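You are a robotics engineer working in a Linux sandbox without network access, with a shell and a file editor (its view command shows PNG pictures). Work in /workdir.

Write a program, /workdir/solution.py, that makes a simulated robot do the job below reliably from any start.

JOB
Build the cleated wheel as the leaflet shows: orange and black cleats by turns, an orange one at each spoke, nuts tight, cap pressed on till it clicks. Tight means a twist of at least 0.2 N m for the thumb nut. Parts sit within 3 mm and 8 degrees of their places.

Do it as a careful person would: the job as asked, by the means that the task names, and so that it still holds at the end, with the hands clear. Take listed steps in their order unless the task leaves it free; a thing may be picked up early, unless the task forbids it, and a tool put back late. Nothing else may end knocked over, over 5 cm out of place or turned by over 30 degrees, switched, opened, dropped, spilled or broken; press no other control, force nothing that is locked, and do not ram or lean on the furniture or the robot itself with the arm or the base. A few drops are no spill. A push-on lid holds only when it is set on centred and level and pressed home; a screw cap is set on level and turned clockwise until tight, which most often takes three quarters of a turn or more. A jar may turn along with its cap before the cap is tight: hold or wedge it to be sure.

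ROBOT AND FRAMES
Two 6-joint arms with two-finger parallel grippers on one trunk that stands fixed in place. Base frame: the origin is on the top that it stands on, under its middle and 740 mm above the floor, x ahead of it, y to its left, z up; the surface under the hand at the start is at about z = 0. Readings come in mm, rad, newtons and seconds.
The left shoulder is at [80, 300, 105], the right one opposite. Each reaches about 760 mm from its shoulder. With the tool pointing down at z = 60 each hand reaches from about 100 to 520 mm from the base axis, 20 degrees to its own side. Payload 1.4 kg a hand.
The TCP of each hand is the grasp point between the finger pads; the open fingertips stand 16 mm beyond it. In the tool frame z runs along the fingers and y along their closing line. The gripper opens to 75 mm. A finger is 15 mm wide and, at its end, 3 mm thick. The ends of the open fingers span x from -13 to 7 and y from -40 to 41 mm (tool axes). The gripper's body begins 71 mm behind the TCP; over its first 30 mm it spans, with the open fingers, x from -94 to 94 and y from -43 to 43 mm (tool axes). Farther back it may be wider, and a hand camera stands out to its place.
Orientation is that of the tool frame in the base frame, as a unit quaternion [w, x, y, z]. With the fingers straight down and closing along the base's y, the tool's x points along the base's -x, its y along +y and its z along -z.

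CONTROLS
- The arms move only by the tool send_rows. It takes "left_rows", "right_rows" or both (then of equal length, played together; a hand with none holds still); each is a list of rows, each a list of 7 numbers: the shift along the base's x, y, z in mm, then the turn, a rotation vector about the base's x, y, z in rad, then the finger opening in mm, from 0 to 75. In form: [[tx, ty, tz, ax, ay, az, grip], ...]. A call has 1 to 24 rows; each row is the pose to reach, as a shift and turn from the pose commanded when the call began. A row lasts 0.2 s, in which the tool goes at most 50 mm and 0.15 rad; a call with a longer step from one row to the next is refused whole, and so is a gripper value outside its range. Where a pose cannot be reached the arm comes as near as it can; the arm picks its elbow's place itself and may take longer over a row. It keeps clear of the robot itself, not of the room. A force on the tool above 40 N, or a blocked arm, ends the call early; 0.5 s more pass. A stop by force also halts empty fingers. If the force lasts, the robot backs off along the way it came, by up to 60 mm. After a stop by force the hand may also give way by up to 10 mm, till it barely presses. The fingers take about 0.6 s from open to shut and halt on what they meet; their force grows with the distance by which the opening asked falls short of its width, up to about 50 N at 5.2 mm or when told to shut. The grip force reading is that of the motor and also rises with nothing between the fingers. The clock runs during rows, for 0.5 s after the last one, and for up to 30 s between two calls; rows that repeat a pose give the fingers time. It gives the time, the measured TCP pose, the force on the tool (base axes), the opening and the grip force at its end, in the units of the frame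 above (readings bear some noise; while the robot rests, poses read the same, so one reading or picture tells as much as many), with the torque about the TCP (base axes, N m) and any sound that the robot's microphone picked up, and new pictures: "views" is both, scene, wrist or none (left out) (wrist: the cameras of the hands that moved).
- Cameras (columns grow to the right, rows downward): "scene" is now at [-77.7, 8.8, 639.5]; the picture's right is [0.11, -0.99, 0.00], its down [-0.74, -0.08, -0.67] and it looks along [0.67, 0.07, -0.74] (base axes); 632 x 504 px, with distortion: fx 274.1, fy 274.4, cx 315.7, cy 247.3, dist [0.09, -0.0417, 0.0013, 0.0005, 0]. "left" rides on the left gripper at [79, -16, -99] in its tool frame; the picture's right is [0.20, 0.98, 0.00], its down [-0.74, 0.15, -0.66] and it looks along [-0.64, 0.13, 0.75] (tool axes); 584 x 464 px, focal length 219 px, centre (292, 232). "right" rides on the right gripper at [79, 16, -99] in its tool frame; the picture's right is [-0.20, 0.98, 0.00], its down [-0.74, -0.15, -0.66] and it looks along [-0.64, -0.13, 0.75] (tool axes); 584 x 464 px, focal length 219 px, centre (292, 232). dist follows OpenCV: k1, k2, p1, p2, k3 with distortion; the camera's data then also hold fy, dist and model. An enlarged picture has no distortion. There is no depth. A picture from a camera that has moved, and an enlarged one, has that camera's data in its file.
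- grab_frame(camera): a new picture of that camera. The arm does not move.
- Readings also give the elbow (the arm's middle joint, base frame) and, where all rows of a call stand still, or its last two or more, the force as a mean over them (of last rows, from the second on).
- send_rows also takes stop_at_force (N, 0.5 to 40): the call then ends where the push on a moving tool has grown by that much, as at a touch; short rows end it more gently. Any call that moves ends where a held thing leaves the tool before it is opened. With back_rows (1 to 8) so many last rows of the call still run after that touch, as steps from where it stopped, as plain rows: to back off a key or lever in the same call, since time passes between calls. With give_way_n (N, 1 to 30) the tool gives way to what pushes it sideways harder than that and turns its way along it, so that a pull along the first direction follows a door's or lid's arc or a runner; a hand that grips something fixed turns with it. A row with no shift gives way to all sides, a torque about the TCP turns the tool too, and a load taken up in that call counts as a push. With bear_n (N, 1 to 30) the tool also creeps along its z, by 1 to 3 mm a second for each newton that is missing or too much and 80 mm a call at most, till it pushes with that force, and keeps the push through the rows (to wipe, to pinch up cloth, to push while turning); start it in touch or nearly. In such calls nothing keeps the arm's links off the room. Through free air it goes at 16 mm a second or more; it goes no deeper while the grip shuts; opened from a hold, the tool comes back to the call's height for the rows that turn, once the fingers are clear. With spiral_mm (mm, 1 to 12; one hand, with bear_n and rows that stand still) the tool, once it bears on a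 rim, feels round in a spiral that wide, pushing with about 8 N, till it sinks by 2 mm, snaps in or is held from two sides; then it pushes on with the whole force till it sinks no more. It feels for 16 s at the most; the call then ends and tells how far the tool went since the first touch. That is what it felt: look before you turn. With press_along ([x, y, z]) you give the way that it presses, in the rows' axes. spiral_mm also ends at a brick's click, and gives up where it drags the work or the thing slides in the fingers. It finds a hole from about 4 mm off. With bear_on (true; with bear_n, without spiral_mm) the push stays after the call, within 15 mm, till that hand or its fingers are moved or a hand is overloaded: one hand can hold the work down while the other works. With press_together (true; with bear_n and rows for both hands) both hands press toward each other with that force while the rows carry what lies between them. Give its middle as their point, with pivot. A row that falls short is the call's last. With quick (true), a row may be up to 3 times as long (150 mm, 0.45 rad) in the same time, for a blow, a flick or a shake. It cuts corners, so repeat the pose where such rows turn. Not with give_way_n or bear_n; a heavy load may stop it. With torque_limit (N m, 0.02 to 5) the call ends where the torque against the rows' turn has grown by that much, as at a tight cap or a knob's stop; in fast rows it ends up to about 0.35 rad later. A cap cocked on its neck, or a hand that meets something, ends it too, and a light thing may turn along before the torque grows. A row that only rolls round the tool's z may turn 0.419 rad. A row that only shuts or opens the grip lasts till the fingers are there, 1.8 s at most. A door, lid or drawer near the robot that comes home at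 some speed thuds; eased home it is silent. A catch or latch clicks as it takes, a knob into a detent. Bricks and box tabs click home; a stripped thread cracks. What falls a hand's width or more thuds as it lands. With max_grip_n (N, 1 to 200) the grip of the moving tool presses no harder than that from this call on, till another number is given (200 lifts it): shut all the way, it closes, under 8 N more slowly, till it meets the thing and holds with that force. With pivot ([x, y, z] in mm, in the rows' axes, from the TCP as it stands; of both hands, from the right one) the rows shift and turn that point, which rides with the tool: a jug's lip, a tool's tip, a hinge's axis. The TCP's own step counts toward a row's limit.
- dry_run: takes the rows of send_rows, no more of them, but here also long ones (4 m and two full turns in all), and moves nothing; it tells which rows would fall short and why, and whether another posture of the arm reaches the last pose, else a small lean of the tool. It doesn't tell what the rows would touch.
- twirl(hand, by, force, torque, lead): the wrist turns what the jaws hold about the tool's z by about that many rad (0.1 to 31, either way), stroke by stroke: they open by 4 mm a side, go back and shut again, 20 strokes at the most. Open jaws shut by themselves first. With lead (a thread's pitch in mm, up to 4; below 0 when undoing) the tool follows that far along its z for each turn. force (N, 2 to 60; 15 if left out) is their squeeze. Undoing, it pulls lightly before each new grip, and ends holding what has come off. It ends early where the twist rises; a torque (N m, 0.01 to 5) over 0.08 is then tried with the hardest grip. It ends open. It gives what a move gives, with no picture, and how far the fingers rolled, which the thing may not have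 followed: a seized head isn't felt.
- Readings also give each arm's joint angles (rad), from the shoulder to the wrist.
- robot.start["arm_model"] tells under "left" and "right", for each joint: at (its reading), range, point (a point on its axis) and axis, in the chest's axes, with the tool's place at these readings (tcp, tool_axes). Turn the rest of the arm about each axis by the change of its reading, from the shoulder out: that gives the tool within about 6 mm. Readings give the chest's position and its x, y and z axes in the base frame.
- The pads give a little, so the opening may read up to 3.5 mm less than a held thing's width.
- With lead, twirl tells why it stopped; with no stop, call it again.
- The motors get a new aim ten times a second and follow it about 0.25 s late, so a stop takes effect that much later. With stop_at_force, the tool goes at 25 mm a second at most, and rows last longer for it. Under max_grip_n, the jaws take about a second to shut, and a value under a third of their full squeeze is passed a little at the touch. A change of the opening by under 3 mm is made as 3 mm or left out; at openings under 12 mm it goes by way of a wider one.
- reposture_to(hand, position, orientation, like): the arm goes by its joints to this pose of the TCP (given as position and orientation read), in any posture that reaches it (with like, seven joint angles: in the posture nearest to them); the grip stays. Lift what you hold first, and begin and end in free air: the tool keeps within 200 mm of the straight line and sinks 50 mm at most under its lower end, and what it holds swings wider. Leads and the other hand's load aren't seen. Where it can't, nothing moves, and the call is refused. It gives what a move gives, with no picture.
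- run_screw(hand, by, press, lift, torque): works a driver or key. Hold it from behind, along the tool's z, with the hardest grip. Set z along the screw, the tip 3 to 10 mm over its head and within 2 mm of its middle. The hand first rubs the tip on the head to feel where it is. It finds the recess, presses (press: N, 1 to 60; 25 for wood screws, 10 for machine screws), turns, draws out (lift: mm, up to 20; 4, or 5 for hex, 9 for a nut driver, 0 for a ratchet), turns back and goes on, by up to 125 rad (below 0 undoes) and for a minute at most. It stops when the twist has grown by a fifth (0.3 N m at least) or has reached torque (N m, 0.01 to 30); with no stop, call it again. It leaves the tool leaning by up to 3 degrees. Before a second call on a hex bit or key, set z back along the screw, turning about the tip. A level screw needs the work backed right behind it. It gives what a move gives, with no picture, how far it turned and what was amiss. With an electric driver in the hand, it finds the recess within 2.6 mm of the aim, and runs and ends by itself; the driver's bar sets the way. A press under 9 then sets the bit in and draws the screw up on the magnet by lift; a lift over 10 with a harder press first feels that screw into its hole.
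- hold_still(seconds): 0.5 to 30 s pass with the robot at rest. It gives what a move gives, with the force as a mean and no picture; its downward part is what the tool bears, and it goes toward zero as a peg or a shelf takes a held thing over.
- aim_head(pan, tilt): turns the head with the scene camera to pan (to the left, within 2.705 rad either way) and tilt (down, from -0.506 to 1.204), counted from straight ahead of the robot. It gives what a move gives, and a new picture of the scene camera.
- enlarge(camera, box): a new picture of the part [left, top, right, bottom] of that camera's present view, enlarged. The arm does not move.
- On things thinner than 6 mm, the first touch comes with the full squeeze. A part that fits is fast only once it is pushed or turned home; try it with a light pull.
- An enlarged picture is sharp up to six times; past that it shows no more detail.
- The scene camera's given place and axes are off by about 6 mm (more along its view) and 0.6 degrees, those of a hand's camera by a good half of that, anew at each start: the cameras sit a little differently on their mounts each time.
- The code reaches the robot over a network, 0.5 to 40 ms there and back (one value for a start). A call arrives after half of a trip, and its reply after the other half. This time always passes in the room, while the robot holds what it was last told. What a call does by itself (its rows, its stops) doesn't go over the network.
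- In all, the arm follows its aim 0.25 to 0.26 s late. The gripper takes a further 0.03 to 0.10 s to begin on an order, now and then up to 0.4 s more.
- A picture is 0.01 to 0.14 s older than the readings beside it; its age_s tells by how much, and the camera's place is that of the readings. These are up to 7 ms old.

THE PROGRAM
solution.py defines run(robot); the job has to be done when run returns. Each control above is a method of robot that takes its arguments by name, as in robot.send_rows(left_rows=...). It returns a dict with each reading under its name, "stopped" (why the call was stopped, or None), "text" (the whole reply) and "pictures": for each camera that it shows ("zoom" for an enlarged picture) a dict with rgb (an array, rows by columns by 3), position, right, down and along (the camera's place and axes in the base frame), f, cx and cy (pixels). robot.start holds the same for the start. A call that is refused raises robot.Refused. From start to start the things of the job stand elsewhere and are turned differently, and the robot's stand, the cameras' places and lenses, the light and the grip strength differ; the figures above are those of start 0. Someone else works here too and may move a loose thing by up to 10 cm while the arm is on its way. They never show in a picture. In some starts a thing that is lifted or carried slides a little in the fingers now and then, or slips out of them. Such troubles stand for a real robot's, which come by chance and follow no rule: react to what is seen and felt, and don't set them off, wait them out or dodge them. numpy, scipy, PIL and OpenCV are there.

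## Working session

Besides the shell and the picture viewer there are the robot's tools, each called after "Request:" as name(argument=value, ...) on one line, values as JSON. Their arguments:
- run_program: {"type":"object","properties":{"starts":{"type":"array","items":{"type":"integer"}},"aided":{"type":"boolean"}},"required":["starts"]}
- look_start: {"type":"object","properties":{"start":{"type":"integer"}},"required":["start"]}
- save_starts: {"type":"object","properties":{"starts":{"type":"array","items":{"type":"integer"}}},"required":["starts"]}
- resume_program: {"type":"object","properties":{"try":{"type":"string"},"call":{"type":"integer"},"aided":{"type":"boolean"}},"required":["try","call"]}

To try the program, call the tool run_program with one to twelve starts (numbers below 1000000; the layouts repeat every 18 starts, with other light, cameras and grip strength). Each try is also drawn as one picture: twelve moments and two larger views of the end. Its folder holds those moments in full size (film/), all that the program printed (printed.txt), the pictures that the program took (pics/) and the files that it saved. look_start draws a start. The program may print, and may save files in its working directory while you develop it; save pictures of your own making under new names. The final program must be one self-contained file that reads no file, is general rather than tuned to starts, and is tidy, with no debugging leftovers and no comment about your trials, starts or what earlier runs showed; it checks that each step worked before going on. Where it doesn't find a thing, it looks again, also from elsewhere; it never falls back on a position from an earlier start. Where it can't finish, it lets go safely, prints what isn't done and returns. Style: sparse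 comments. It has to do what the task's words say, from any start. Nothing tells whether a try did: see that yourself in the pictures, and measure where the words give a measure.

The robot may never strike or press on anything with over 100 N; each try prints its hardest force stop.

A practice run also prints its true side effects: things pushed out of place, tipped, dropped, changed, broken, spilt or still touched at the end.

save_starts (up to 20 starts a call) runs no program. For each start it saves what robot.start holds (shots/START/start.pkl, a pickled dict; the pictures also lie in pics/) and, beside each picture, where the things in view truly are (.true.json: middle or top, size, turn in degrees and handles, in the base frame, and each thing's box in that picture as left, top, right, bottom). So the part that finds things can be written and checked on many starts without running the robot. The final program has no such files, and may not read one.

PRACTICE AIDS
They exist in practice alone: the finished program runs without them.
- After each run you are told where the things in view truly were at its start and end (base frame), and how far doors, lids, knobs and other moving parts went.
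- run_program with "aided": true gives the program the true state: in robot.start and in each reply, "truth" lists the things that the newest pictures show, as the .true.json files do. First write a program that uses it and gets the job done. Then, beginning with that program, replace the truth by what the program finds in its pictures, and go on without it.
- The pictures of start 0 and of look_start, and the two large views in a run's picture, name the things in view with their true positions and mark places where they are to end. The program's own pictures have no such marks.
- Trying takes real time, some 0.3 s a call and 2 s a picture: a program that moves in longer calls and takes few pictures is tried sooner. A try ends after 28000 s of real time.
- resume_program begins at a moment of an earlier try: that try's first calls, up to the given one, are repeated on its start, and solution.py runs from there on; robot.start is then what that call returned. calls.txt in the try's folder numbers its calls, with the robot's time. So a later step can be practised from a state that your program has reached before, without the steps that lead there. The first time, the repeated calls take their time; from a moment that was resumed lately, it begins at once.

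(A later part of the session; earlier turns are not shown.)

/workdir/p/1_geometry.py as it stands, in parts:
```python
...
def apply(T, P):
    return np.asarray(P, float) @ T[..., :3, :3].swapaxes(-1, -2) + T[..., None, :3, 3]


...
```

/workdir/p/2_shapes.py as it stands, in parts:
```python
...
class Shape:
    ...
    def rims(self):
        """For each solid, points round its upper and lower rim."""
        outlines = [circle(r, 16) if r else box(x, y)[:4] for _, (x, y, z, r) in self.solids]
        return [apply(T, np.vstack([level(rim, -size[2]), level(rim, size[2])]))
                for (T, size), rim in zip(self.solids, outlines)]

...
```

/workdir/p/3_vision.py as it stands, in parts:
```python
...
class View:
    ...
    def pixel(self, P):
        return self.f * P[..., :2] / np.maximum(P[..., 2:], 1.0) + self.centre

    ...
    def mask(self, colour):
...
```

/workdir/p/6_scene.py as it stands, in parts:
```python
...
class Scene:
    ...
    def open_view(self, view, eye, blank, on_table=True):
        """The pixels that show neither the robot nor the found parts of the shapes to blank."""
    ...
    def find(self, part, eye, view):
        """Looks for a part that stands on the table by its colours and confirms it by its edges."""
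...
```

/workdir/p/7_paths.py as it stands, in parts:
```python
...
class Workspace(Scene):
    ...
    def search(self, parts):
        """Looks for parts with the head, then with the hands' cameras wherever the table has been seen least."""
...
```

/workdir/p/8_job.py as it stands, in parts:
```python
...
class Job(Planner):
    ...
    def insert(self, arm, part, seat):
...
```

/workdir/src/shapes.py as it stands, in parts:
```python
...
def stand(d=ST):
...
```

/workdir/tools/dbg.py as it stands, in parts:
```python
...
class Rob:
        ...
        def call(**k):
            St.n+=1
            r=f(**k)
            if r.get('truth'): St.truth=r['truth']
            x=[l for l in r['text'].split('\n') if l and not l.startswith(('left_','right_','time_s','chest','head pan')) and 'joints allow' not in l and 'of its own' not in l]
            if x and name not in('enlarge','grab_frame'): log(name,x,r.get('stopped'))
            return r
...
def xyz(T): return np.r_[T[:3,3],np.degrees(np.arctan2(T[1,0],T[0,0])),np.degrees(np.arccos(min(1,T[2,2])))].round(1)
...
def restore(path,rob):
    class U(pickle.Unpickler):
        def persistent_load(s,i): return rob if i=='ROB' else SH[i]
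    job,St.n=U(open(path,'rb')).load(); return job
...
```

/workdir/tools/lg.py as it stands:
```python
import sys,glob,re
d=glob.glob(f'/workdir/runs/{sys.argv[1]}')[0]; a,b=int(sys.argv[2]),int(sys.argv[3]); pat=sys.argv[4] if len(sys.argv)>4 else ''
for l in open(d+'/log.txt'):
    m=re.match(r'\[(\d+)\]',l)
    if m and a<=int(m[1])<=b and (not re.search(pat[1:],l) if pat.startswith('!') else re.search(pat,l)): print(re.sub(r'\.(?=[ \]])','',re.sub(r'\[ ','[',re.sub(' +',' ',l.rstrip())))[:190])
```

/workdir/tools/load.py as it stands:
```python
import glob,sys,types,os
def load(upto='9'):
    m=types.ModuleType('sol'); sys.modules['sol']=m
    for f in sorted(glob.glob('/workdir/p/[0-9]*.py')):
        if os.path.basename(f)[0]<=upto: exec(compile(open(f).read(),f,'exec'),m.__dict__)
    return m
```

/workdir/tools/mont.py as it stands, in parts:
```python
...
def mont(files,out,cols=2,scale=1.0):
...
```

Request:
run_program(starts=[1,2,3,4])

```text
start 1: the program ran to its end; ended at 989 s after 815 calls; force stops 0; side effects: none; picture: runs/035_start1/film.png
truly, at the start (base frame, mm): wheel drum middle [271.0, 209.0, 23.0], turned -109.0 degrees; tall cleat middle [258.0, -215.0, 27.0], turned -72.0 degrees; low cleat middle [290.0, -310.0, 27.0], turned -72.0 degrees; tall cleat middle [274.0, -263.0, 27.0], turned -72.0 degrees; low cleat middle [305.0, -358.0, 27.0], turned -72.0 degrees; tall cleat middle [306.0, -200.0, 27.0], turned -72.0 degrees; low cleat middle [337.0, -295.0, 27.0], turned -72.0 degrees; tall cleat middle [321.0, -247.0, 27.0], turned -72.0 degrees; low cleat middle [353.0, -342.0, 27.0], turned -72.0 degrees; tall cleat middle [353.0, -184.0, 27.0], turned -72.0 degrees; low cleat middle [385.0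, -279.0, 27.0], turned -72.0 degrees; tall cleat middle [369.0, -232.0, 27.0], turned -72.0 degrees; low cleat middle [400.0, -327.0, 27.0], turned -72.0 degrees; clamp plate middle [242.0, 463.0, 8.0], turned -130.0 degrees; flanged bearing middle [413.0, 319.0, 11.0], turned -72.0 degrees; thumb nut middle [319.0, -419.0, 13.0], turned -87.0 degrees
truly, at the end (base frame, mm): wheel drum middle [275.0, -75.0, 58.0], turned -90.0 degrees; low cleat middle [275.0, 0.0, 58.0], turned 88.0 degrees; tall cleat middle [314.0, -7.0, 58.0], turned 60.0 degrees; low cleat middle [210.0, -38.0, 58.0], turned 148.0 degrees; tall cleat middle [314.0, -143.0, 58.0], turned -61.0 degrees; low cleat middle [275.0, -151.0, 58.0], turned -90.0 degrees; tall cleat middle [236.0, -143.0, 58.0], turned -119.0 degrees; tall cleat middle [235.0, -8.0, 58.0], turned 122.0 degrees; low cleat middle [210.0, -113.0, 58.0], turned -149.0 degrees; tall cleat middle [197.0, -75.0, 58.0], turned 176.0 degrees; clamp plate middle [274.0, -75.0, 89.0], turned 150.0 degrees; flanged bearing middle [413.0, 319.0, 11.0], turned -72.0 degrees; thumb nut middle [227.0, -75.0, 98.0], turned -45.0 degrees; thumb nut middle [299.0, -33.0, 98.0], turned -54.0 degrees; hub cap middle [410.0, 131.0, 8.0], turned -107.0 degrees; cleat holder middle [329.0, -271.0, 7.0], turned -72.0 degrees
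337, in bring
    self.search([part])
    ~~~~~~~~~~~^^^^^^^^
  File "/workdir/p/7_paths.py", line 176, in search
    self.find_fallen(part, eye, view, tried)
    ~~~~~~~~~~~~~~~~^^^^^^^^^^^^^^^^^^^^^^^^
  File "/workdir/p/7_paths.py", line 151, in find_fallen
    self.locate(part, point)
    ~~~~~~~~~~~^^^^^^^^^^^^^
  File "/workdir/tools/dbg.py", line 28, in g
    r=f(s,*a,**k)
  File "/workdir/p/7_paths.py", line 130, in locate
    if self.face(arm, point, 170 + shape.reach, side * arm.sign, 0.45 * side):
       ~~~~~~~~~^^^^^^^^^^^^^^^^^^^^^^^^^^^^^^^^^^^^^^^^^^^^^^^^^^^^^^^^^^^^^
  File "/workdir/p/7_paths.py", line 104, in face
    self.travel(arm, q[order[cost[order].argmin()]])
    ~~~~~~~~~~~^^^^^^^^^^^^^^^^^^^^^^^^^^^^^^^^^^^^^
  File "/workdir/p/7_paths.py", line 76, in travel
    raise Trouble(f'no clear way for the {arm.name} arm')
sol.Trouble: no clear way for the left arm

start 2: the program ran to its end; ended at 442 s after 446 calls; force stops 0; side effects: none; picture: runs/035_start2/film.png
truly, at the start (base frame, mm): wheel drum middle [235.0, 202.0, 23.0], turned -102.0 degrees; tall cleat middle [243.0, -193.0, 27.0], turned -85.0 degrees; low cleat middle [251.0, -292.0, 27.0], turned -85.0 degrees; tall cleat middle [247.0, -243.0, 27.0], turned -85.0 degrees; low cleat middle [255.0, -342.0, 27.0], turned -85.0 degrees; tall cleat middle [293.0, -189.0, 27.0], turned -85.0 degrees; low cleat middle [301.0, -288.0, 27.0], turned -85.0 degrees; tall cleat middle [297.0, -239.0, 27.0], turned -85.0 degrees; low cleat middle [305.0, -338.0, 27.0], turned -85.0 degrees; tall cleat middle [343.0, -185.0, 27.0], turned -85.0 degrees; low cleat middle [351.0, -284.0, 27.0], turned -85.0 degrees; tall cleat middle [347.0, -235.0, 27.0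], turned -85.0 degrees; low cleat middle [355.0, -334.0, 27.0], turned -85.0 degrees; clamp plate middle [286.0, 397.0, 8.0], turned -84.0 degrees; flanged bearing middle [488.0, 246.0, 11.0], turned -71.0 degrees; thumb nut middle [162.0, -315.0, 13.0], turned -87.0 degrees
truly, at the end (base frame, mm): wheel drum middle [275.0, -76.0, 58.0], turned -90.0 degrees; tall cleat middle [314.0, -143.0, 58.0], turned -58.0 degrees; low cleat middle [123.0, -159.0, 9.0], turned 20.0 degrees; tall cleat middle [314.0, -8.0, 58.0], turned 60.0 degrees; low cleat middle [340.0, -38.0, 58.0], turned 28.0 degrees; tall cleat middle [197.0, -75.0, 58.0], turned 179.0 degrees; low cleat middle [300.0, -288.0, 27.0], turned -85.0 degrees; tall cleat middle [236.0, -143.0, 58.0], turned -120.0 degrees; low cleat middle [275.0, -1.0, 58.0], turned 89.0 degrees; tall cleat middle [353.0, -75.0, 58.0], turned 0.0 degrees; low cleat middle [349.0, -284.0, 27.0], turned -85.0 degrees; tall cleat middle [236.0, -8.0, 58.0], turned 120.0 degrees; low cleat middle [340.0, -113.0, 58.0], turned -31.0 degrees; clamp plate middle [286.0, 397.0, 8.0], turned -84.0 degrees; flanged bearing middle [488.0, 246.0, 11.0], turned -71.0 degrees; thumb nut middle [162.0, -315.0, 13.0], turned -87.0 degrees
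Traceback (most recent call last):
  File "/workdir/tools/dbg.py", line 75, in run
    try: f(Rob(robot))
         ~^^^^^^^^^^^^
  File "solution.py", line 7, in main
    job=S.Job(r); job.build()
                  ~~~~~~~~~^^
  File "/workdir/p/8_job.py", line 384, in build
    self.install(parts, seats)
    ~~~~~~~~~~~~^^^^^^^^^^^^^^
  File "/workdir/p/8_job.py", line 360, in install
    self.bring(part, seat, attempt > 1)
    ~~~~~~~~~~^^^^^^^^^^^^^^^^^^^^^^^^^
  File "/workdir/p/8_job.py", line 343, in bring
    self.pick(part, *self.choose_grip(part, seat))
                     ~~~~~~~~~~~~~~~~^^^^^^^^^^^^
  File "/workdir/p/8_job.py", line 90, in choose_grip
    raise Trouble(f'no way to take the {part.shape.name}')
sol.Trouble: no way to take the black cleat

start 3: the program ran to its end; ended at 924 s after 799 calls; force stops 0; side effects: none; picture: runs/035_start3/film.png
truly, at the start (base frame, mm): wheel drum middle [228.0, 226.0, 23.0], turned -44.0 degrees; tall cleat middle [331.0, -220.0, 27.0], turned -80.0 degrees; low cleat middle [348.0, -319.0, 27.0], turned -80.0 degrees; tall cleat middle [339.0, -270.0, 27.0], turned -80.0 degrees; low cleat middle [357.0, -368.0, 27.0], turned -80.0 degrees; tall cleat middle [380.0, -212.0, 27.0], turned -80.0 degrees; low cleat middle [397.0, -310.0, 27.0], turned -80.0 degrees; tall cleat middle [389.0, -261.0, 27.0], turned -80.0 degrees; low cleat middle [406.0, -360.0, 27.0], turned -80.0 degrees; tall cleat middle [429.0, -203.0, 27.0], turned -80.0 degrees; low cleat middle [447.0, -302.0, 27.0], turned -80.0 degrees; tall cleat middle [438.0, -252.0, 27.0], turned -80.0 degrees; low cleat middle [455.0, -351.0, 27.0], turned -80.0 degrees; clamp plate middle [377.0, 447.0, 8.0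], turned -82.0 degrees; flanged bearing middle [425.0, 301.0, 11.0], turned -76.0 degrees; thumb nut middle [147.0, -456.0, 13.0], turned -104.0 degrees
truly, at the end (base frame, mm): wheel drum middle [275.0, -75.0, 58.0], turned -90.0 degrees; tall cleat middle [236.0, -144.0, 58.0], turned -119.0 degrees; low cleat middle [209.0, -38.0, 58.0], turned 150.0 degrees; tall cleat middle [196.0, -76.0, 58.0], turned -180.0 degrees; low cleat middle [340.0, -113.0, 58.0], turned -34.0 degrees; tall cleat middle [314.0, -143.0, 58.0], turned -60.0 degrees; low cleat middle [210.0, -113.0, 58.0], turned -150.0 degrees; tall cleat middle [236.0, -8.0, 58.0], turned 117.0 degrees; low cleat middle [274.0, -151.0, 58.0], turned -90.0 degrees; tall cleat middle [314.0, -8.0, 58.0], turned 57.0 degrees; low cleat middle [274.0, 0.0, 58.0], turned 90.0 degrees; clamp plate middle [275.0, -75.0, 89.0], turned 150.0 degrees; flanged bearing middle [425.0, 301.0, 11.0], turned -76.0 degrees; thumb nut middle [147.0, -456.0, 13.0], turned -104.0 degrees; thumb nut middle [239.0, -374.0, 13.0], turned -62.0 degrees; thumb nut middle [299.0, -33.0, 98.0], turned -35.0 degrees
Traceback (most recent call last):
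  File "/workdir/tools/dbg.py", line 75, in run
    try: f(Rob(robot))
         ~^^^^^^^^^^^^
  File "solution.py", line 7, in main
    job=S.Job(r); job.build()
                  ~~~~~~~~~^^
  File "/workdir/p/8_job.py", line 384, in build
    self.install(parts, seats)
    ~~~~~~~~~~~~^^^^^^^^^^^^^^
  File "/workdir/p/8_job.py", line 360, in install
    self.bring(part, seat, attempt > 1)
    ~~~~~~~~~~^^^^^^^^^^^^^^^^^^^^^^^^^
  File "/workdir/p/8_job.py", line 343, in bring
    self.pick(part, *self.choose_grip(part, seat))
    ~~~~~~~~~^^^^^^^^^^^^^^^^^^^^^^^^^^^^^^^^^^^^^
  File "/workdir/p/8_job.py", line 131, in pick
    raise Trouble(f'the {part.shape.name} is not where it was')
sol.Trouble: the thumb nut is not where it was

start 4: the program ran to its end; ended at 1287 s after 967 calls; force stops 0; side effects: none; picture: runs/035_start4/film.png
truly, at the start (base frame, mm): wheel drum middle [221.0, 220.0, 23.0], turned -67.0 degrees; tall cleat middle [275.0, -174.0, 27.0], turned -90.0 degrees; low cleat middle [276.0, -274.0, 27.0], turned -90.0 degrees; tall cleat middle [275.0, -224.0, 27.0], turned -90.0 degrees; low cleat middle [276.0, -324.0, 27.0], turned -90.0 degrees; tall cleat middle [325.0, -174.0, 27.0], turned -90.0 degrees; low cleat middle [326.0, -274.0, 27.0], turned -90.0 degrees; tall cleat middle [325.0, -224.0, 27.0], turned -90.0 degrees; low cleat middle [326.0, -324.0, 27.0], turned -90.0 degrees; tall cleat middle [375.0, -174.0, 27.0], turned -90.0 degrees; low cleat middle [376.0, -274.0, 27.0], turned -90.0 degrees; tall cleat middle [375.0, -224.0, 27.0], turned -90.0 degrees; low cleat middle [376.0, -324.0, 27.0], turned -90.0 degrees; clamp plate middle [389.0, 468.0, 8.0], turned -85.0 degrees; flanged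 bearing middle [261.0, 370.0, 11.0], turned -98.0 degrees; thumb nut middle [302.0, -457.0, 13.0], turned -59.0 degrees
truly, at the end (base frame, mm): wheel drum middle [275.0, -76.0, 58.0], turned 150.0 degrees; tall cleat middle [197.0, -75.0, 58.0], turned 180.0 degrees; low cleat middle [340.0, -113.0, 58.0], turned -30.0 degrees; tall cleat middle [314.0, -143.0, 58.0], turned -60.0 degrees; low cleat middle [275.0, 0.0, 58.0], turned 90.0 degrees; low cleat middle [275.0, -151.0, 58.0], turned -90.0 degrees; tall cleat middle [236.0, -8.0, 58.0], turned 118.0 degrees; tall cleat middle [236.0, -143.0, 58.0], turned -120.0 degrees; low cleat middle [209.0, -113.0, 58.0], turned -150.0 degrees; tall cleat middle [314.0, -8.0, 58.0], turned 60.0 degrees; low cleat middle [210.0, -38.0, 58.0], turned 149.0 degrees; clamp plate middle [275.0, -75.0, 89.0], turned 150.0 degrees; flanged bearing middle [261.0, 370.0, 11.0], turned -98.0 degrees; thumb nut middle [140.0, -383.0, 13.0], turned -86.0 degrees; thumb nut middle [302.0, -457.0, 13.0], turned -59.0 degrees; thumb nut middle [299.0, -33.0, 98.0], turned 28.0 degrees
all last):
  File "/workdir/tools/dbg.py", line 75, in run
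    try: f(Rob(robot))
         ~^^^^^^^^^^^^
  File "solution.py", line 7, in main
    job=S.Job(r); job.build()
                  ~~~~~~~~~^^
  File "/workdir/p/8_job.py", line 384, in build
    self.install(parts, seats)
    ~~~~~~~~~~~~^^^^^^^^^^^^^^
  File "/workdir/p/8_job.py", line 359, in install
    self.back_off(part, seat)
    ~~~~~~~~~~~~~^^^^^^^^^^^^
  File "/workdir/p/8_job.py", line 322, in back_off
    arm.glide(up(50) @ arm.at())
    ~~~~~~~~~^^^^^^^^^^^^^^^^^^^
  File "/workdir/p/5_arm.py", line 166, in glide
    self.follow([self.reach(here @ twist(share * way) @ unslack) for share in shares], speed, push)
                 ~~~~~~~~~~^^^^^^^^^^^^^^^^^^^^^^^^^^^^^^^^^^^^^
  File "/workdir/p/5_arm.py", line 67, in reach
    raise Trouble(f'the {self.name} arm cannot reach')
sol.Trouble: the right arm cannot reach
```

```bash
cd /workdir; for s in 1 2 3 4; do echo "== $s"; python3 tools/lg.py 035_start$s 0 9999 'TROUBLE|CHECKP|LOCATE|SETDOWN|REFUSED|send_rows|reposture|RIM|TWISTS' | sed 's/CHECKPOINT.*/CK/' | tr '\n' ';' | cut -c1-2600; echo; done
```

```text
== 1
[77] CK;[117] CK;[152] CK;[201] CK;[240] CK;[272] CK;[302] CK;[333] CK;[370] CK;[403] CK;[433] CK;[467] CK;[492] RIM [-1.86 0.59 46.37 -8.82 28.56 4.47];[509] CK;[538] CK;[574] CK;[655] TWISTS [0.16 0.31 0.38 0.2 0.21 0.28 0.38 0.29] 52.9;[660] CK;[745] TWISTS [0.39 0.31 0.35 0.22 0.33 0.33 0.17 0.28] 53.2;[750] CK;[754] TROUBLE the thumb nut is not where it was;[764] TROUBLE no clear way for the left arm;[778] LOCATE thumb nut [-60 292 10] False [-87.7 307.7 19.9] [0.31 0.92 0.23];[779] TROUBLE no clear way for the left arm;[788] TROUBLE no clear way for the left arm;[797] TROUBLE no clear way for the left arm;[806] TROUBLE no clear way for the left arm;[815] TROUBLE no clear way for the left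 arm;

== 2
[54] CK;[90] CK;[119] CK;[151] CK;[180] RIM [-1.25 -2.09 45.87 -20.73 19.99 2.87];[198] CK;[236] CK;[267] CK;[309] CK;[342] CK;[385] CK;[424] CK;[436] send_rows ['stopped in row 19 (right hand): the held thing left the tool; the commanded pose is now the measured one'] stopped in row 19 (right hand): the held thing left the tool; the;[437] TROUBLE the right arm stopped: stopped in row 19 (right hand): the held thing left the tool; the commanded pose is now the measured one;[446] LOCATE black cleat [-35 -296 304] True [-25 -326.1 268.5] [-0.06 0.7 0.71];[446] TROUBLE no way to take the black cleat;[446] TROUBLE no way to take the black cleat;[446] TROUBLE no way to take the black cleat;[446] TROUBLE no way to take the black cleat;[446] TROUBLE no way to take the black cleat;[446] TROUBLE no way to take the black cleat;

== 3
[59] CK;[89] CK;[142] CK;[171] CK;[203] CK;[239] CK;[271] CK;[300] CK;[332] CK;[389] CK;[428] CK;[460] CK;[495] CK;[526] CK;[593] CK;[686] TWISTS [0.39 0.28 0.27 0.37 0.35 0.29 0.23 0.3 ] 50.0;[691] CK;[695] TROUBLE the thumb nut is not where it was;[705] TROUBLE no clear way for the left arm;[719] LOCATE thumb nut [-64 296 10] False [-69.3 310.9 -14.1] [-0.22 0.2 0.96];[727] TROUBLE no clear way for the left arm;[736] TROUBLE no clear way for the left arm;[745] TROUBLE no clear way for the left arm;[754] TROUBLE no clear way for the left arm;[767] LOCATE thumb nut [-64 296 10] False [-67.6 322.4 -32.4] [-0.35 -0.84 0.42];[779] LOCATE thumb nut [-64 296 10] False [-70.9 326 -33.4] [0.99 -0.09 0.12];[797] LOCATE thumb nut [140 -476 10] True [131.8 -462.8 11.4] [-0.01 0.32 0.95];[799] TROUBLE the thumb nut is not where it was;

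== 4
[83] CK;[114] CK;[159] CK;[194] CK;[248] CK;[281] CK;[320] CK;[354] CK;[401] CK;[440] CK;[474] CK;[515] CK;[551] CK;[576] RIM [1.26 -0.44 46.22 9.84 4.24 5.86];[598] CK;[642] CK;[729] TWISTS [0.22 0.26 0.38 0.43 0.38 0.3 0.31 0.28] 54.8;[734] CK;[736] TROUBLE the thumb nut is not where it was;[759] LOCATE thumb nut [572 88 10] False [602 144.4 7.8] [-0.32 0.92 0.21];[767] LOCATE thumb nut [568 52 10] False [495 -32 -78.4] [-0.63 -0.38 -0.67];[779] LOCATE thumb nut [576 12 10] False [568.2 -50.4 -30.7] [0.21 0.29 0.93];[787] LOCATE thumb nut [288 -23 38] False [320 -25.4 -19 ] [0.32 0.02 -0.95];[806] LOCATE thumb nut [283 -107 63] False [322.3 -29.2 36.2] [-0.69 0.15 0.71];[818] LOCATE thumb nut [580 8 10] False [568.4 -12.2 10.1] [-0.76 -0.65 -0.02];[826] TROUBLE no clear way for the right arm;[852] LOCATE thumb nut [282 -22 42] False [344.5 -0.3 -10.2] [0.47 0.12 -0.87];[861] LOCATE thumb nut [600 0 10] False [644.5 4.2 58.1] [-0.23 0.77 0.6 ];[872] LOCATE thumb nut [596 8 10] False [587 6.3 59.4] [-0.37 0.81 -0.45];[887] TROUBLE no clear way for the right arm;[912] LOCATE thumb nut [281 -21 40] False [344.3 -12.1 -37.5] [0.09 0.21 -0.97];[921] LOCATE thumb nut [604 8 10] False [567.4 47.6 103.3] [-0.96 -0.28 -0.09];[936] LOCATE thumb nut [752 304 10] False [775.7 311.3 43.3] [-0.19 -0.96 -0.23];[950] LOCATE thumb nut [592 12 10] False [586.4 16.2 62.1] [-0.49 0.63 -0.6 ];[962] LOCATE thumb nut [128 -392 10] True [100.8 -388.9 -40.3] [-0.21 0.32 -0.92];[962] TROUBLE no way to take the thumb nut;[964] TROUBLE no way to take the thumb nut;[966] TROUBLE no way to take the thumb nut;[967] TROUBLE the right arm cannot reach;
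```

```bash
cd /workdir && python3 tools/lg.py 035_start1 750 754; python3 tools/lg.py 035_start3 691 695; python3 tools/lg.py 035_start3 798 799;python3 tools/lg.py 035_start4 734 736; for s in 1 3 4; do python3 tools/lg.py 035_start$s 0 90 'nut'; done
```

```text
[750] match#638 scene thumb nut sup 0.00 col 0.00 n 34 chi 0.1 [0 -0 -0 0.3 0.6 0 ]
[750] match#639 scene thumb nut loose sup 0.27 col 1.00 n 34 chi 2.8 [-0.4 0.1 6.5 -0.7 0.6 -0.2]
[750] SEATED [-0.09 -0.17 0.07 -1 -0.52 -0.01]
[750] CHECKPOINT 750 cpu 91
[750] PLAN thumb nut 0.93 right 0 0.0
[753] move right 2 [296 -433 80] err [1.5 0.6 -0.8] [6 2 0 -5 1 -1] F [0.6 -0.6 0.9]
[754] match#640 right thumb nut sup 0.00 col 0.00 n 110 chi 0.0 [-0 0 0 0 0 -0]
[754] match#641 right thumb nut loose sup 0.00 col 0.00 n 110 chi 0.0 [-0 0.5 0 0 0 -0 ]
[754] TROUBLE the thumb nut is not where it was
[691] match#579 scene thumb nut sup 0.49 col 0.80 n 122 chi 0.4 [0 -0.1 0.3 0.3 -0.3 0.1]
[691] match#580 scene thumb nut loose sup 0.50 col 0.82 n 122 chi 0.2 [-0 -0.2 0.5 0.5 -0.4 0.1]
[691] SEATED [-0.03 -0.06 -0.06 -0.05 -0.41 0.01]
[691] CHECKPOINT 691 cpu 77
[691] PLAN thumb nut 0.98 right 0 0.0
[694] move right 1 [380 -463 80] err [-0.4 -0.2 0.6] [3 0 -4 5 10 2] F [0.4 0.2 0.8]
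[695] match#581 right thumb nut sup 0.00 col 0.00 n 109 chi 0.0 [-0.2 -0 0 -0 0.1 0 ]
[695] match#582 right thumb nut loose sup 0.00 col 0.00 n 109 chi 0.0 [-1 0.6 0.1 0.1 -0 -0.3]
[695] TROUBLE the thumb nut is not where it was
[798] move right 2 [130 -458 78] err [0 -0.8 2.4] [-2 -2 -7 5 1 -5] F [1.1 -0.1 0.5]
[799] match#707 right thumb nut sup 0.26 col 0.89 n 116 chi 5.8 [-1.3 -0.1 6.6 -15.6 -15.3 7.6]
[799] match#708 right thumb nut loose sup 0.27 col 0.89 n 116 chi 4.3 [-1.5 -0.4 6.3 -26.4 -7.8 44.7]
[799] TROUBLE the thumb nut is not where it was
[799] Traceback (most recent call last):
[799] cpu 94
[734] match#617 scene thumb nut sup 0.47 col 0.78 n 109 chi 0.4 [0.1 -0.1 0.1 0.8 0.9 -0 ]
[734] match#618 scene thumb nut loose sup 0.46 col 0.78 n 109 chi 0.4 [0.1 -0.1 0.1 0.6 0.8 0 ]
[734] SEATED [-0.1 0.03 0.01 0.27 -0.48 -0.01]
[734] CHECKPOINT 734 cpu 90
[734] PLAN thumb nut 1.0 right 0 0.0
[735] move right 1 [439 -319 80] err [-0 -1.5 2 ] [0 -6 2 -1 9 -2] F [0.7 0.2 -0.6]
[736] match#619 right thumb nut sup 0.00 col 0.00 n 110 chi 0.0 [0 -0 -0 -0 -0 0]
[736] match#620 right thumb nut loose sup 0.00 col 0.00 n 110 chi 0.5 [-5.8 -0.4 0.1 -0.1 0.1 1.8]
[736] TROUBLE the thumb nut is not where it was
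[51] match#40 scene thumb nut sup 0.50 col 0.97 n 128 chi 0.3 [1.3 0.2 1.3 -0.4 0.2 0.6]
[51] match#41 scene thumb nut sup 0.51 col 0.97 n 128 chi 0.3 [1.4 0.2 1.2 -0.4 0.1 0.6]
[51] find thumb nut scene True [482 -348.5 0 0 0 ]
[52] match#42 scene thumb nut sup 0.42 col 0.97 n 128 chi 0.3 [0.9 0.6 1.4 -0.6 -0 0.5]
[52] match#43 scene thumb nut sup 0.42 col 0.97 n 128 chi 0.3 [0.9 0.6 1.4 -0.6 -0 0.5]
[52] find thumb nut scene True [313.4 -424.3 0 -0 0 ]
[52] find thumb nut scene False [0 0 0 0 0]
[55] find thumb nut scene False [0 0 0 0 0]
[58] find thumb nut scene False [0 0 0 0 0]
[62] find thumb nut right False [0 0 0 0 0]
[63] find thumb nut scene False [0 0 0 0 0]
[67] find thumb nut right False [0 0 0 0 0]
[68] find thumb nut scene False [0 0 0 0 0]
[71] find thumb nut left False [0 0 0 0 0]
[72] find thumb nut scene False [0 0 0 0 0]
[77] match#52 right thumb nut sup 0.47 col 0.97 n 117 chi 0.3 [3.9 0.8 -0.8 2 -1.9 0.3]
[77] match#53 right thumb nut sup 0.47 col 0.97 n 117 chi 0.3 [3.9 0.7 -0.9 2.5 -1.4 0.4]
[77] find thumb nut right True [295.6 -426.7 -0 -0 0 ]
[47] match#37 scene thumb nut sup 0.50 col 0.97 n 123 chi 0.4 [1.5 0.8 1.7 -1.2 0.3 0.6]
[47] match#38 scene thumb nut sup 0.50 col 0.97 n 123 chi 0.4 [1.5 0.8 1.6 -1.2 0.2 0.6]
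[47] find thumb nut scene True [241.8 -372.1 0 0 0 ]
[48] match#39 scene thumb nut sup 0.51 col 0.97 n 127 chi 0.1 [0.9 0.5 0.9 -0.3 0.6 0.4]
[48] match#40 scene thumb nut sup 0.51 col 0.97 n 127 chi 0.1 [0.9 0.5 0.9 -0.3 0.6 0.4]
[48] find thumb nut scene True [397.3 -452.2 0 0 0 ]
[48] find thumb nut scene False [0 0 0 0 0]
[51] find thumb nut scene False [0 0 0 0 0]
[54] find thumb nut scene False [0 0 0 0 0]
[58] match#41 left thumb nut sup 0.54 col 0.95 n 105 chi 0.1 [1.4 -1.7 -0.5 2.5 0.4 0.2]
[58] match#42 left thumb nut sup 0.54 col 0.95 n 105 chi 0.1 [1.4 -1.7 -0.5 2.5 0.4 0.2]
[59] match#43 left thumb nut sup 0.40 col 0.86 n 96 chi 0.4 [3 -6.3 -1.2 3.3 0.9 0.2]
[59] match#44 left thumb nut sup 0.41 col 0.89 n 96 chi 0.4 [3 -6 -1.1 3.1 1.3 0.2]
[59] find thumb nut left True [382.4 -460 0 0 0 ]
[53] match#50 scene thumb nut sup 0.47 col 0.97 n 126 chi 0.3 [3.2 -4.7 1.4 -0.5 0.2 0.6]
[53] match#51 scene thumb nut sup 0.47 col 0.97 n 126 chi 0.3 [3.2 -4.7 1.4 -0.5 0.2 0.6]
[53] find thumb nut scene True [299.2 -465 0 0 0 ]
[54] match#52 scene thumb nut sup 0.50 col 0.96 n 126 chi 0.2 [2.1 -0 1 -0.8 -0 0.5]
[54] match#53 scene thumb nut sup 0.50 col 0.96 n 126 chi 0.2 [2.1 -0 1 -0.8 0 0.5]
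[54] find thumb nut scene True [450.5 -316.5 0 -0 0 ]
[54] find thumb nut scene False [0 0 0 0 0]
[57] find thumb nut scene False [0 0 0 0 0]
[60] find thumb nut scene False [0 0 0 0 0]
[65] find thumb nut right False [0 0 0 0 0]
[66] find thumb nut scene False [0 0 0 0 0]
[69] find thumb nut right False [0 0 0 0 0]
[70] find thumb nut scene False [0 0 0 0 0]
[73] find thumb nut left False [0 0 0 0 0]
[74] find thumb nut scene False [0 0 0 0 0]
[78] match#60 right thumb nut sup 0.50 col 0.97 n 125 chi 4.0 [-0.2 1.9 3.7 -5.6 -7.2 0.1]
[78] match#61 right thumb nut sup 0.50 col 0.97 n 125 chi 4.0 [-0.2 1.9 3.7 -5.7 -7.1 0.1]
[78] find thumb nut right False [438.2 -319.4 0 5 0 ]
[79] find thumb nut scene False [438.2 -319.4 0 5 0 ]
[83] match#62 left thumb nut sup 0.52 col 0.97 n 63 chi 3.4 [18.3 -25.1 -0.6 -1.1 1.4 1.9]
[83] match#63 left thumb nut sup 0.53 col 0.97 n 63 chi 7.6 [21.7 -34.3 -4 10 2.9 1.5]
[83] find thumb nut left True [426.9 -296.5 0.1 5 0 ]
```

```bash
cd /workdir && ls runs/035_start3/pics | sed -n 15,45p | tr '\n' ' '; cat tools/mont.py; sed -n 44,60p runs/035_start3/calls.txt | cut -c1-80
```

```text
014_scene.json 014_scene.png 018_left.json 018_left.png 019_zoom.json 019_zoom.png 021_zoom.json 021_zoom.png 022_zoom.json 022_zoom.png 025_zoom.json 025_zoom.png 026_zoom.json 026_zoom.png 030_zoom.json 030_zoom.png 031_zoom.json 031_zoom.png 037_zoom.json 037_zoom.png 038_zoom.json 038_zoom.png 041_zoom.json 041_zoom.png 042_zoom.json 042_zoom.png 046_zoom.json 046_zoom.png 047_zoom.json 047_zoom.png 052_scene.json import sys
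from PIL import Image, ImageDraw
def mont(files,out,cols=2,scale=1.0):
    ims=[Image.open(f).convert('RGB') for f in files]
    ims=[i.resize((int(i.width*scale),int(i.height*scale)),Image.LANCZOS) for i in ims]
    w=max(i.width for i in ims);h=max(i.height for i in ims)
    rows=(len(ims)+cols-1)//cols
    M=Image.new('RGB',(w*cols,h*rows))
    d=ImageDraw.Draw(M)
    for k,i in enumerate(ims):
        M.paste(i,((k%cols)*w,(k//cols)*h))
        d.text(((k%cols)*w+3,(k//cols)*h+3),'/'.join(files[k].split('/')[-3:]).replace('pics/',''),fill=(255,0,255))
    M.save(out)
if __name__=='__main__':
    mont(sys.argv[4:],sys.argv[1],int(sys.argv[2]),float(sys.argv[3]))
44 85.9 s enlarge
45 86.2 s enlarge
46 86.4 s enlarge
47 86.6 s enlarge
48 86.8 s enlarge
49 89.9 s send_rows
50 92.8 s send_rows
51 92.8 s grab_frame
52 96.9 s send_rows
53 100.9 s send_rows
54 100.9 s grab_frame
55 104.0 s send_rows
56 106.2 s send_rows
57 106.2 s grab_frame
58 106.4 s enlarge
59 106.5 s enlarge
60 109.7 s send_rows
```

```bash
cd /workdir && ls runs/035_start3/pics/*scene.png | head -8;  ls runs/035_start4/pics/*scene.png | head -9; ls runs/035_start3/pics | wc -l
```

```text
runs/035_start3/pics/000_scene.png
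runs/035_start3/pics/004_scene.png
runs/035_start3/pics/005_scene.png
runs/035_start3/pics/010_scene.png
runs/035_start3/pics/014_scene.png
runs/035_start3/pics/052_scene.png
runs/035_start3/pics/062_scene.png
runs/035_start3/pics/066_scene.png
runs/035_start4/pics/000_scene.png
runs/035_start4/pics/004_scene.png
runs/035_start4/pics/005_scene.png
runs/035_start4/pics/011_scene.png
runs/035_start4/pics/016_scene.png
runs/035_start4/pics/021_scene.png
runs/035_start4/pics/060_scene.png
runs/035_start4/pics/069_scene.png
runs/035_start4/pics/073_scene.png
746
```

```bash
cd /workdir && P=runs/035_start3/pics; python3 tools/mont.py tmp/a.png 2 1 $P/000_scene.png $P/052_scene.png $P/062_scene.png $P/066_scene.png
```

```text
(no output)
```

View /workdir/tmp/a.png

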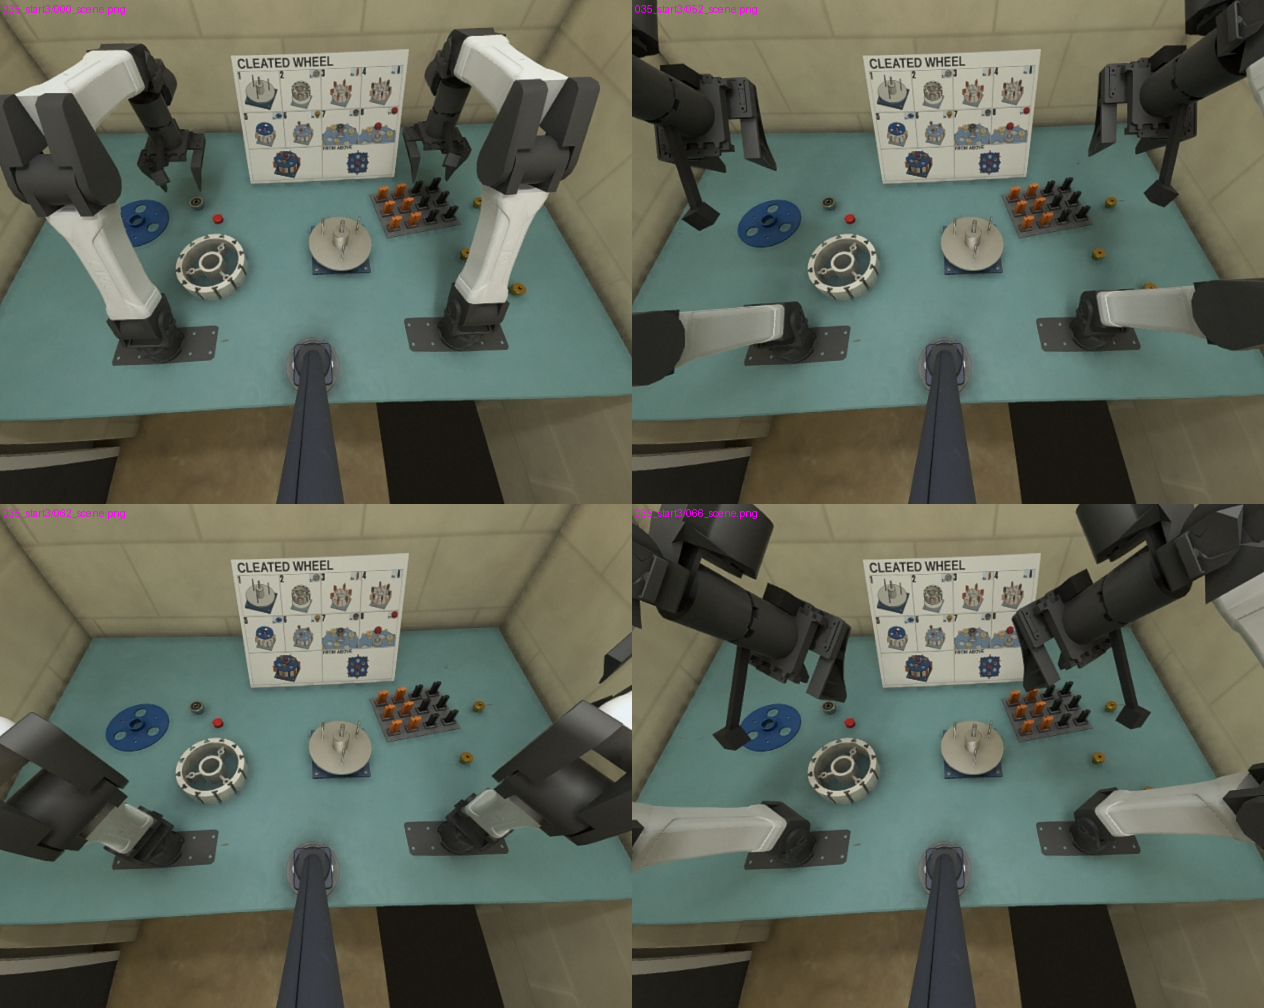

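```bash
cd /workdir && cat > tools/pic.py <<'E'
"""pic.py RUN cols scale call... : pictures taken at these calls"""
import sys,glob,re; sys.path.insert(0,'/workdir/tools')
from mont import mont
def pics(d):
    calls=[int(l.split()[0]) for l in open(d+'/calls.txt') if re.search('enlarge|grab_frame|aim_head',l) and l[0].isdigit()]
    files=sorted((f for f in glob.glob(d+'/pics/*.png') if not f.split('/')[-1].startswith('000_')),key=lambda f:int(f.split('/')[-1].split('_')[0]))
    return calls,files
if __name__=='__main__':
    d=glob.glob(f'/workdir/runs/{sys.argv[1]}')[0]
    calls,files=pics(d); print(len(calls),len(files))
    m=dict(zip(calls[::-1],files[::-1]))
    mont([m[int(k)] for k in sys.argv[4:]],'/workdir/tmp/a.png',int(sys.argv[2]),float(sys.argv[3]))
E
awk '$1>=737 && $1<=790 && $4!="send_rows"{printf "%s:%s ",$1,$4}' runs/035_start4/calls.txt; awk '$1>=950 && $4!="send_rows"{printf "%s:%s ",$1,$4}' runs/035_start4/calls.txt; ls runs/035_start4/pics/*.png | wc -l; grep -c -E 'enlarge|grab' runs/035_start4/calls.txt; cat > tmp/t2.py <<'E'
import sys,time,glob; sys.path.insert(0,'/workdir/tools')
import os; os.chdir('/workdir/tmp')
import dbg; from dbg import S,np
for s in (1,2,3,4):
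    f=sorted(glob.glob(f'/workdir/runs/035_start{s}/ck/*.pkl'),key=lambda f:int(f.split('/')[-1][:-4]))[1]
    job=dbg.restore(f,None); print(dbg.xyz(job.table),job.table_half,dbg.xyz(job.leaflet.at()),dbg.xyz(job.stand.at()))
E
python3 tmp/t2.py
```

```text
741:grab_frame 744:grab_frame 747:grab_frame 750:grab_frame 751:enlarge 755:enlarge 758:enlarge 759:enlarge 760:enlarge 763:enlarge 766:enlarge 767:enlarge 768:grab_frame 771:grab_frame 772:enlarge 775:enlarge 778:enlarge 779:enlarge 780:enlarge 783:enlarge 786:enlarge 787:enlarge 788:grab_frame 790:grab_frame 950:enlarge 951:grab_frame 954:grab_frame 955:enlarge 958:enlarge 961:enlarge 962:enlarge 464
461
[330.7  21.4   0.   89.8   0. ] [653.73 395.44] [ 692. -168.    0.    5.    0.] [270.7 -86.2   0.6 -92.5   0.3]
[333.8  19.1   0.   89.7   0. ] [648.49 393.09] [644. 100.  -0.   0.   0.] [280.9 -76.5   0.4 -91.    0.3]
[343.   22.4   0.    0.4   0. ] [405.14 662.65] [640.  88.   0.  15.   0.] [273.  -79.4   0.5 -91.2   0.3]
[342.  10.   0.  90.   0.] [650. 398.] [636.  28.  -0.  20.   0.] [271.8 -82.5   0.5 -91.7   0.2]
```

```bash
cd /workdir && python3 - <<'E'
import json,glob
for s in (0,3,5,9):
    d=json.load(open(glob.glob(f'shots/{s}/pics/*scene.true.json')[0]))
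    L=d if isinstance(d,list) else d.get('things',d)
    print(s,[x for x in L if 'leaf' in str(x) or 'sheet' in str(x) or 'card' in str(x)], set(x['name'] for x in L))
E
cat > tmp/t3.py <<'E'
import sys,time,glob,pickle; sys.path.insert(0,'/workdir/tools')
import os; os.chdir('/workdir/tmp')
from load import load; S=load(); import numpy as np,cv2
from mont import mont
class R: pass
fs=[]
for s in map(int,sys.argv[1:]):
    r=R(); r.start=pickle.load(open(f'/workdir/shots/{s}/start.pkl','rb'))
    job=S.Job(r); v=job.head.first
    job.head.zoom=lambda *a:v
    ok=job.find(job.leaflet,job.head,v); T=job.leaflet.at()
    print(s,ok,T[:2,3].round(),np.degrees(np.arctan2(T[1,0],T[0,0])).round(1))
    im=v.rgb.clip(0,255).astype('u1')[...,::-1].copy()
    uv=v.pixel(S.apply(S.inv(job.head.at())@T,S.LEAFLET.rims[0]))
    cv2.polylines(im,[cv2.convexHull(uv.round().astype('i4'))],True,(255,0,255),1)
    cv2.imwrite(f'l{s}.png',im[:260]); fs.append(f'/workdir/tmp/l{s}.png')
mont(fs,'a.png',3,0.8)
E
python3 tmp/t3.py 0 1 2 3 4 5 6 7 9 11 13 15
```

```text
0 [] {'thumb nut', 'flanged bearing', 'wheel drum', 'tall cleat', 'clamp plate', 'low cleat'}
3 [] {'thumb nut', 'flanged bearing', 'wheel drum', 'tall cleat', 'clamp plate', 'low cleat'}
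5 [] {'thumb nut', 'flanged bearing', 'wheel drum', 'tall cleat', 'clamp plate', 'low cleat'}
9 [] {'thumb nut', 'flanged bearing', 'wheel drum', 'tall cleat', 'clamp plate', 'low cleat'}
0 True [536.  24.] 0.0
1 True [676. -88.] -5.0
2 True [652.  96.] -5.0
3 True [644.  76.] 10.0
4 True [636.  28.] 20.0
5 True [272. 516.] 125.0
6 True [660.  36.] 15.0
7 True [628. 112.] 15.0
9 True [ 396. -264.] 0.0
11 True [-180.  364.] 135.0
13 True [ 388. -348.] 5.0
15 True [644.  12.] 15.0
```

View /workdir/tmp/a.png

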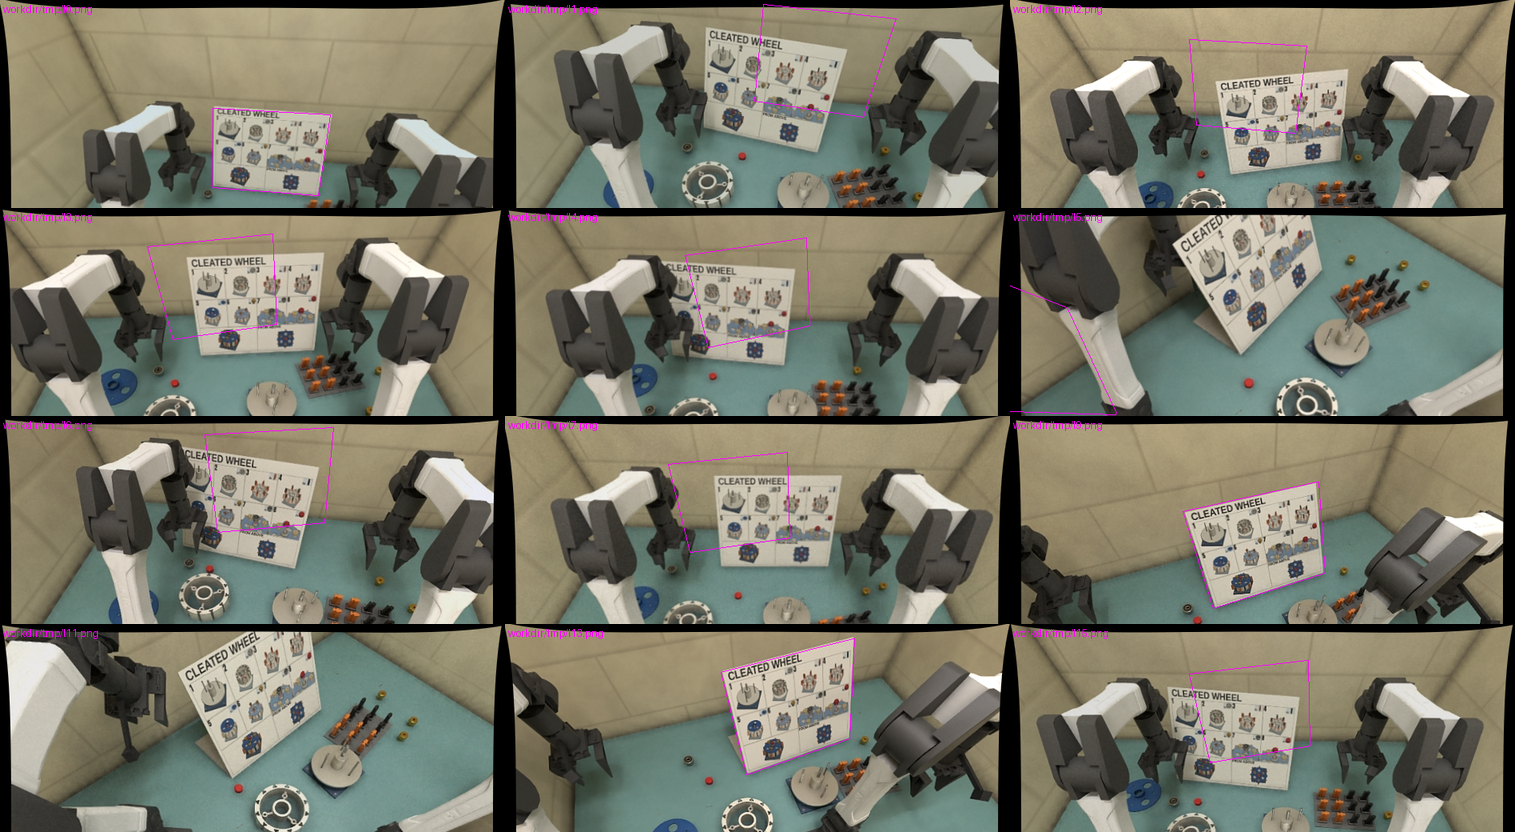

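```bash
cd /workdir && cat > tmp/t4.py <<'E'
import sys,time,glob,pickle; sys.path.insert(0,'/workdir/tools')
import os; os.chdir('/workdir/tmp')
from load import load; S=load(); import numpy as np,cv2
from mont import mont
class R: pass
fs=[]
for s in range(18):
    r=R(); r.start=pickle.load(open(f'/workdir/shots/{s}/start.pkl','rb'))
    print(s,np.round(r.start['pictures']['scene']['position']),end='; ')
    if s not in (0,1,5): continue
    job=S.Job(r); v=job.head.first
    m=job.open_view(v,job.head,S.SHAPES,False)
    im=np.dstack([m,v.mask('table'),v.mask('pale')]).astype('u1')*255
    cv2.imwrite(f'l{s}.png',im); fs.append(f'/workdir/tmp/l{s}.png')
mont(fs,'a.png',3,0.7)
E
python3 tmp/t4.py
```

```text
0 [-78.   9. 640.]; 1 [-92.   9. 623.]; 2 [-88.   2. 626.]; 3 [-89.  -3. 625.]; 4 [-88.   4. 626.]; 5 [-102.    2.  614.]; 6 [-91.  10. 623.]; 7 [-89.   4. 625.]; 8 [-87.  -1. 627.]; 9 [-90. -28. 629.]; 10 [-89.  -1. 625.]; 11 [-103.    4.  613.]; 12 [-85.   4. 629.]; 13 [-99. -20. 618.]; 14 [-90.   4. 624.]; 15 [-88.   1. 626.]; 16 [-85.   5. 630.]; 17 [-97.  13. 618.]; 
```

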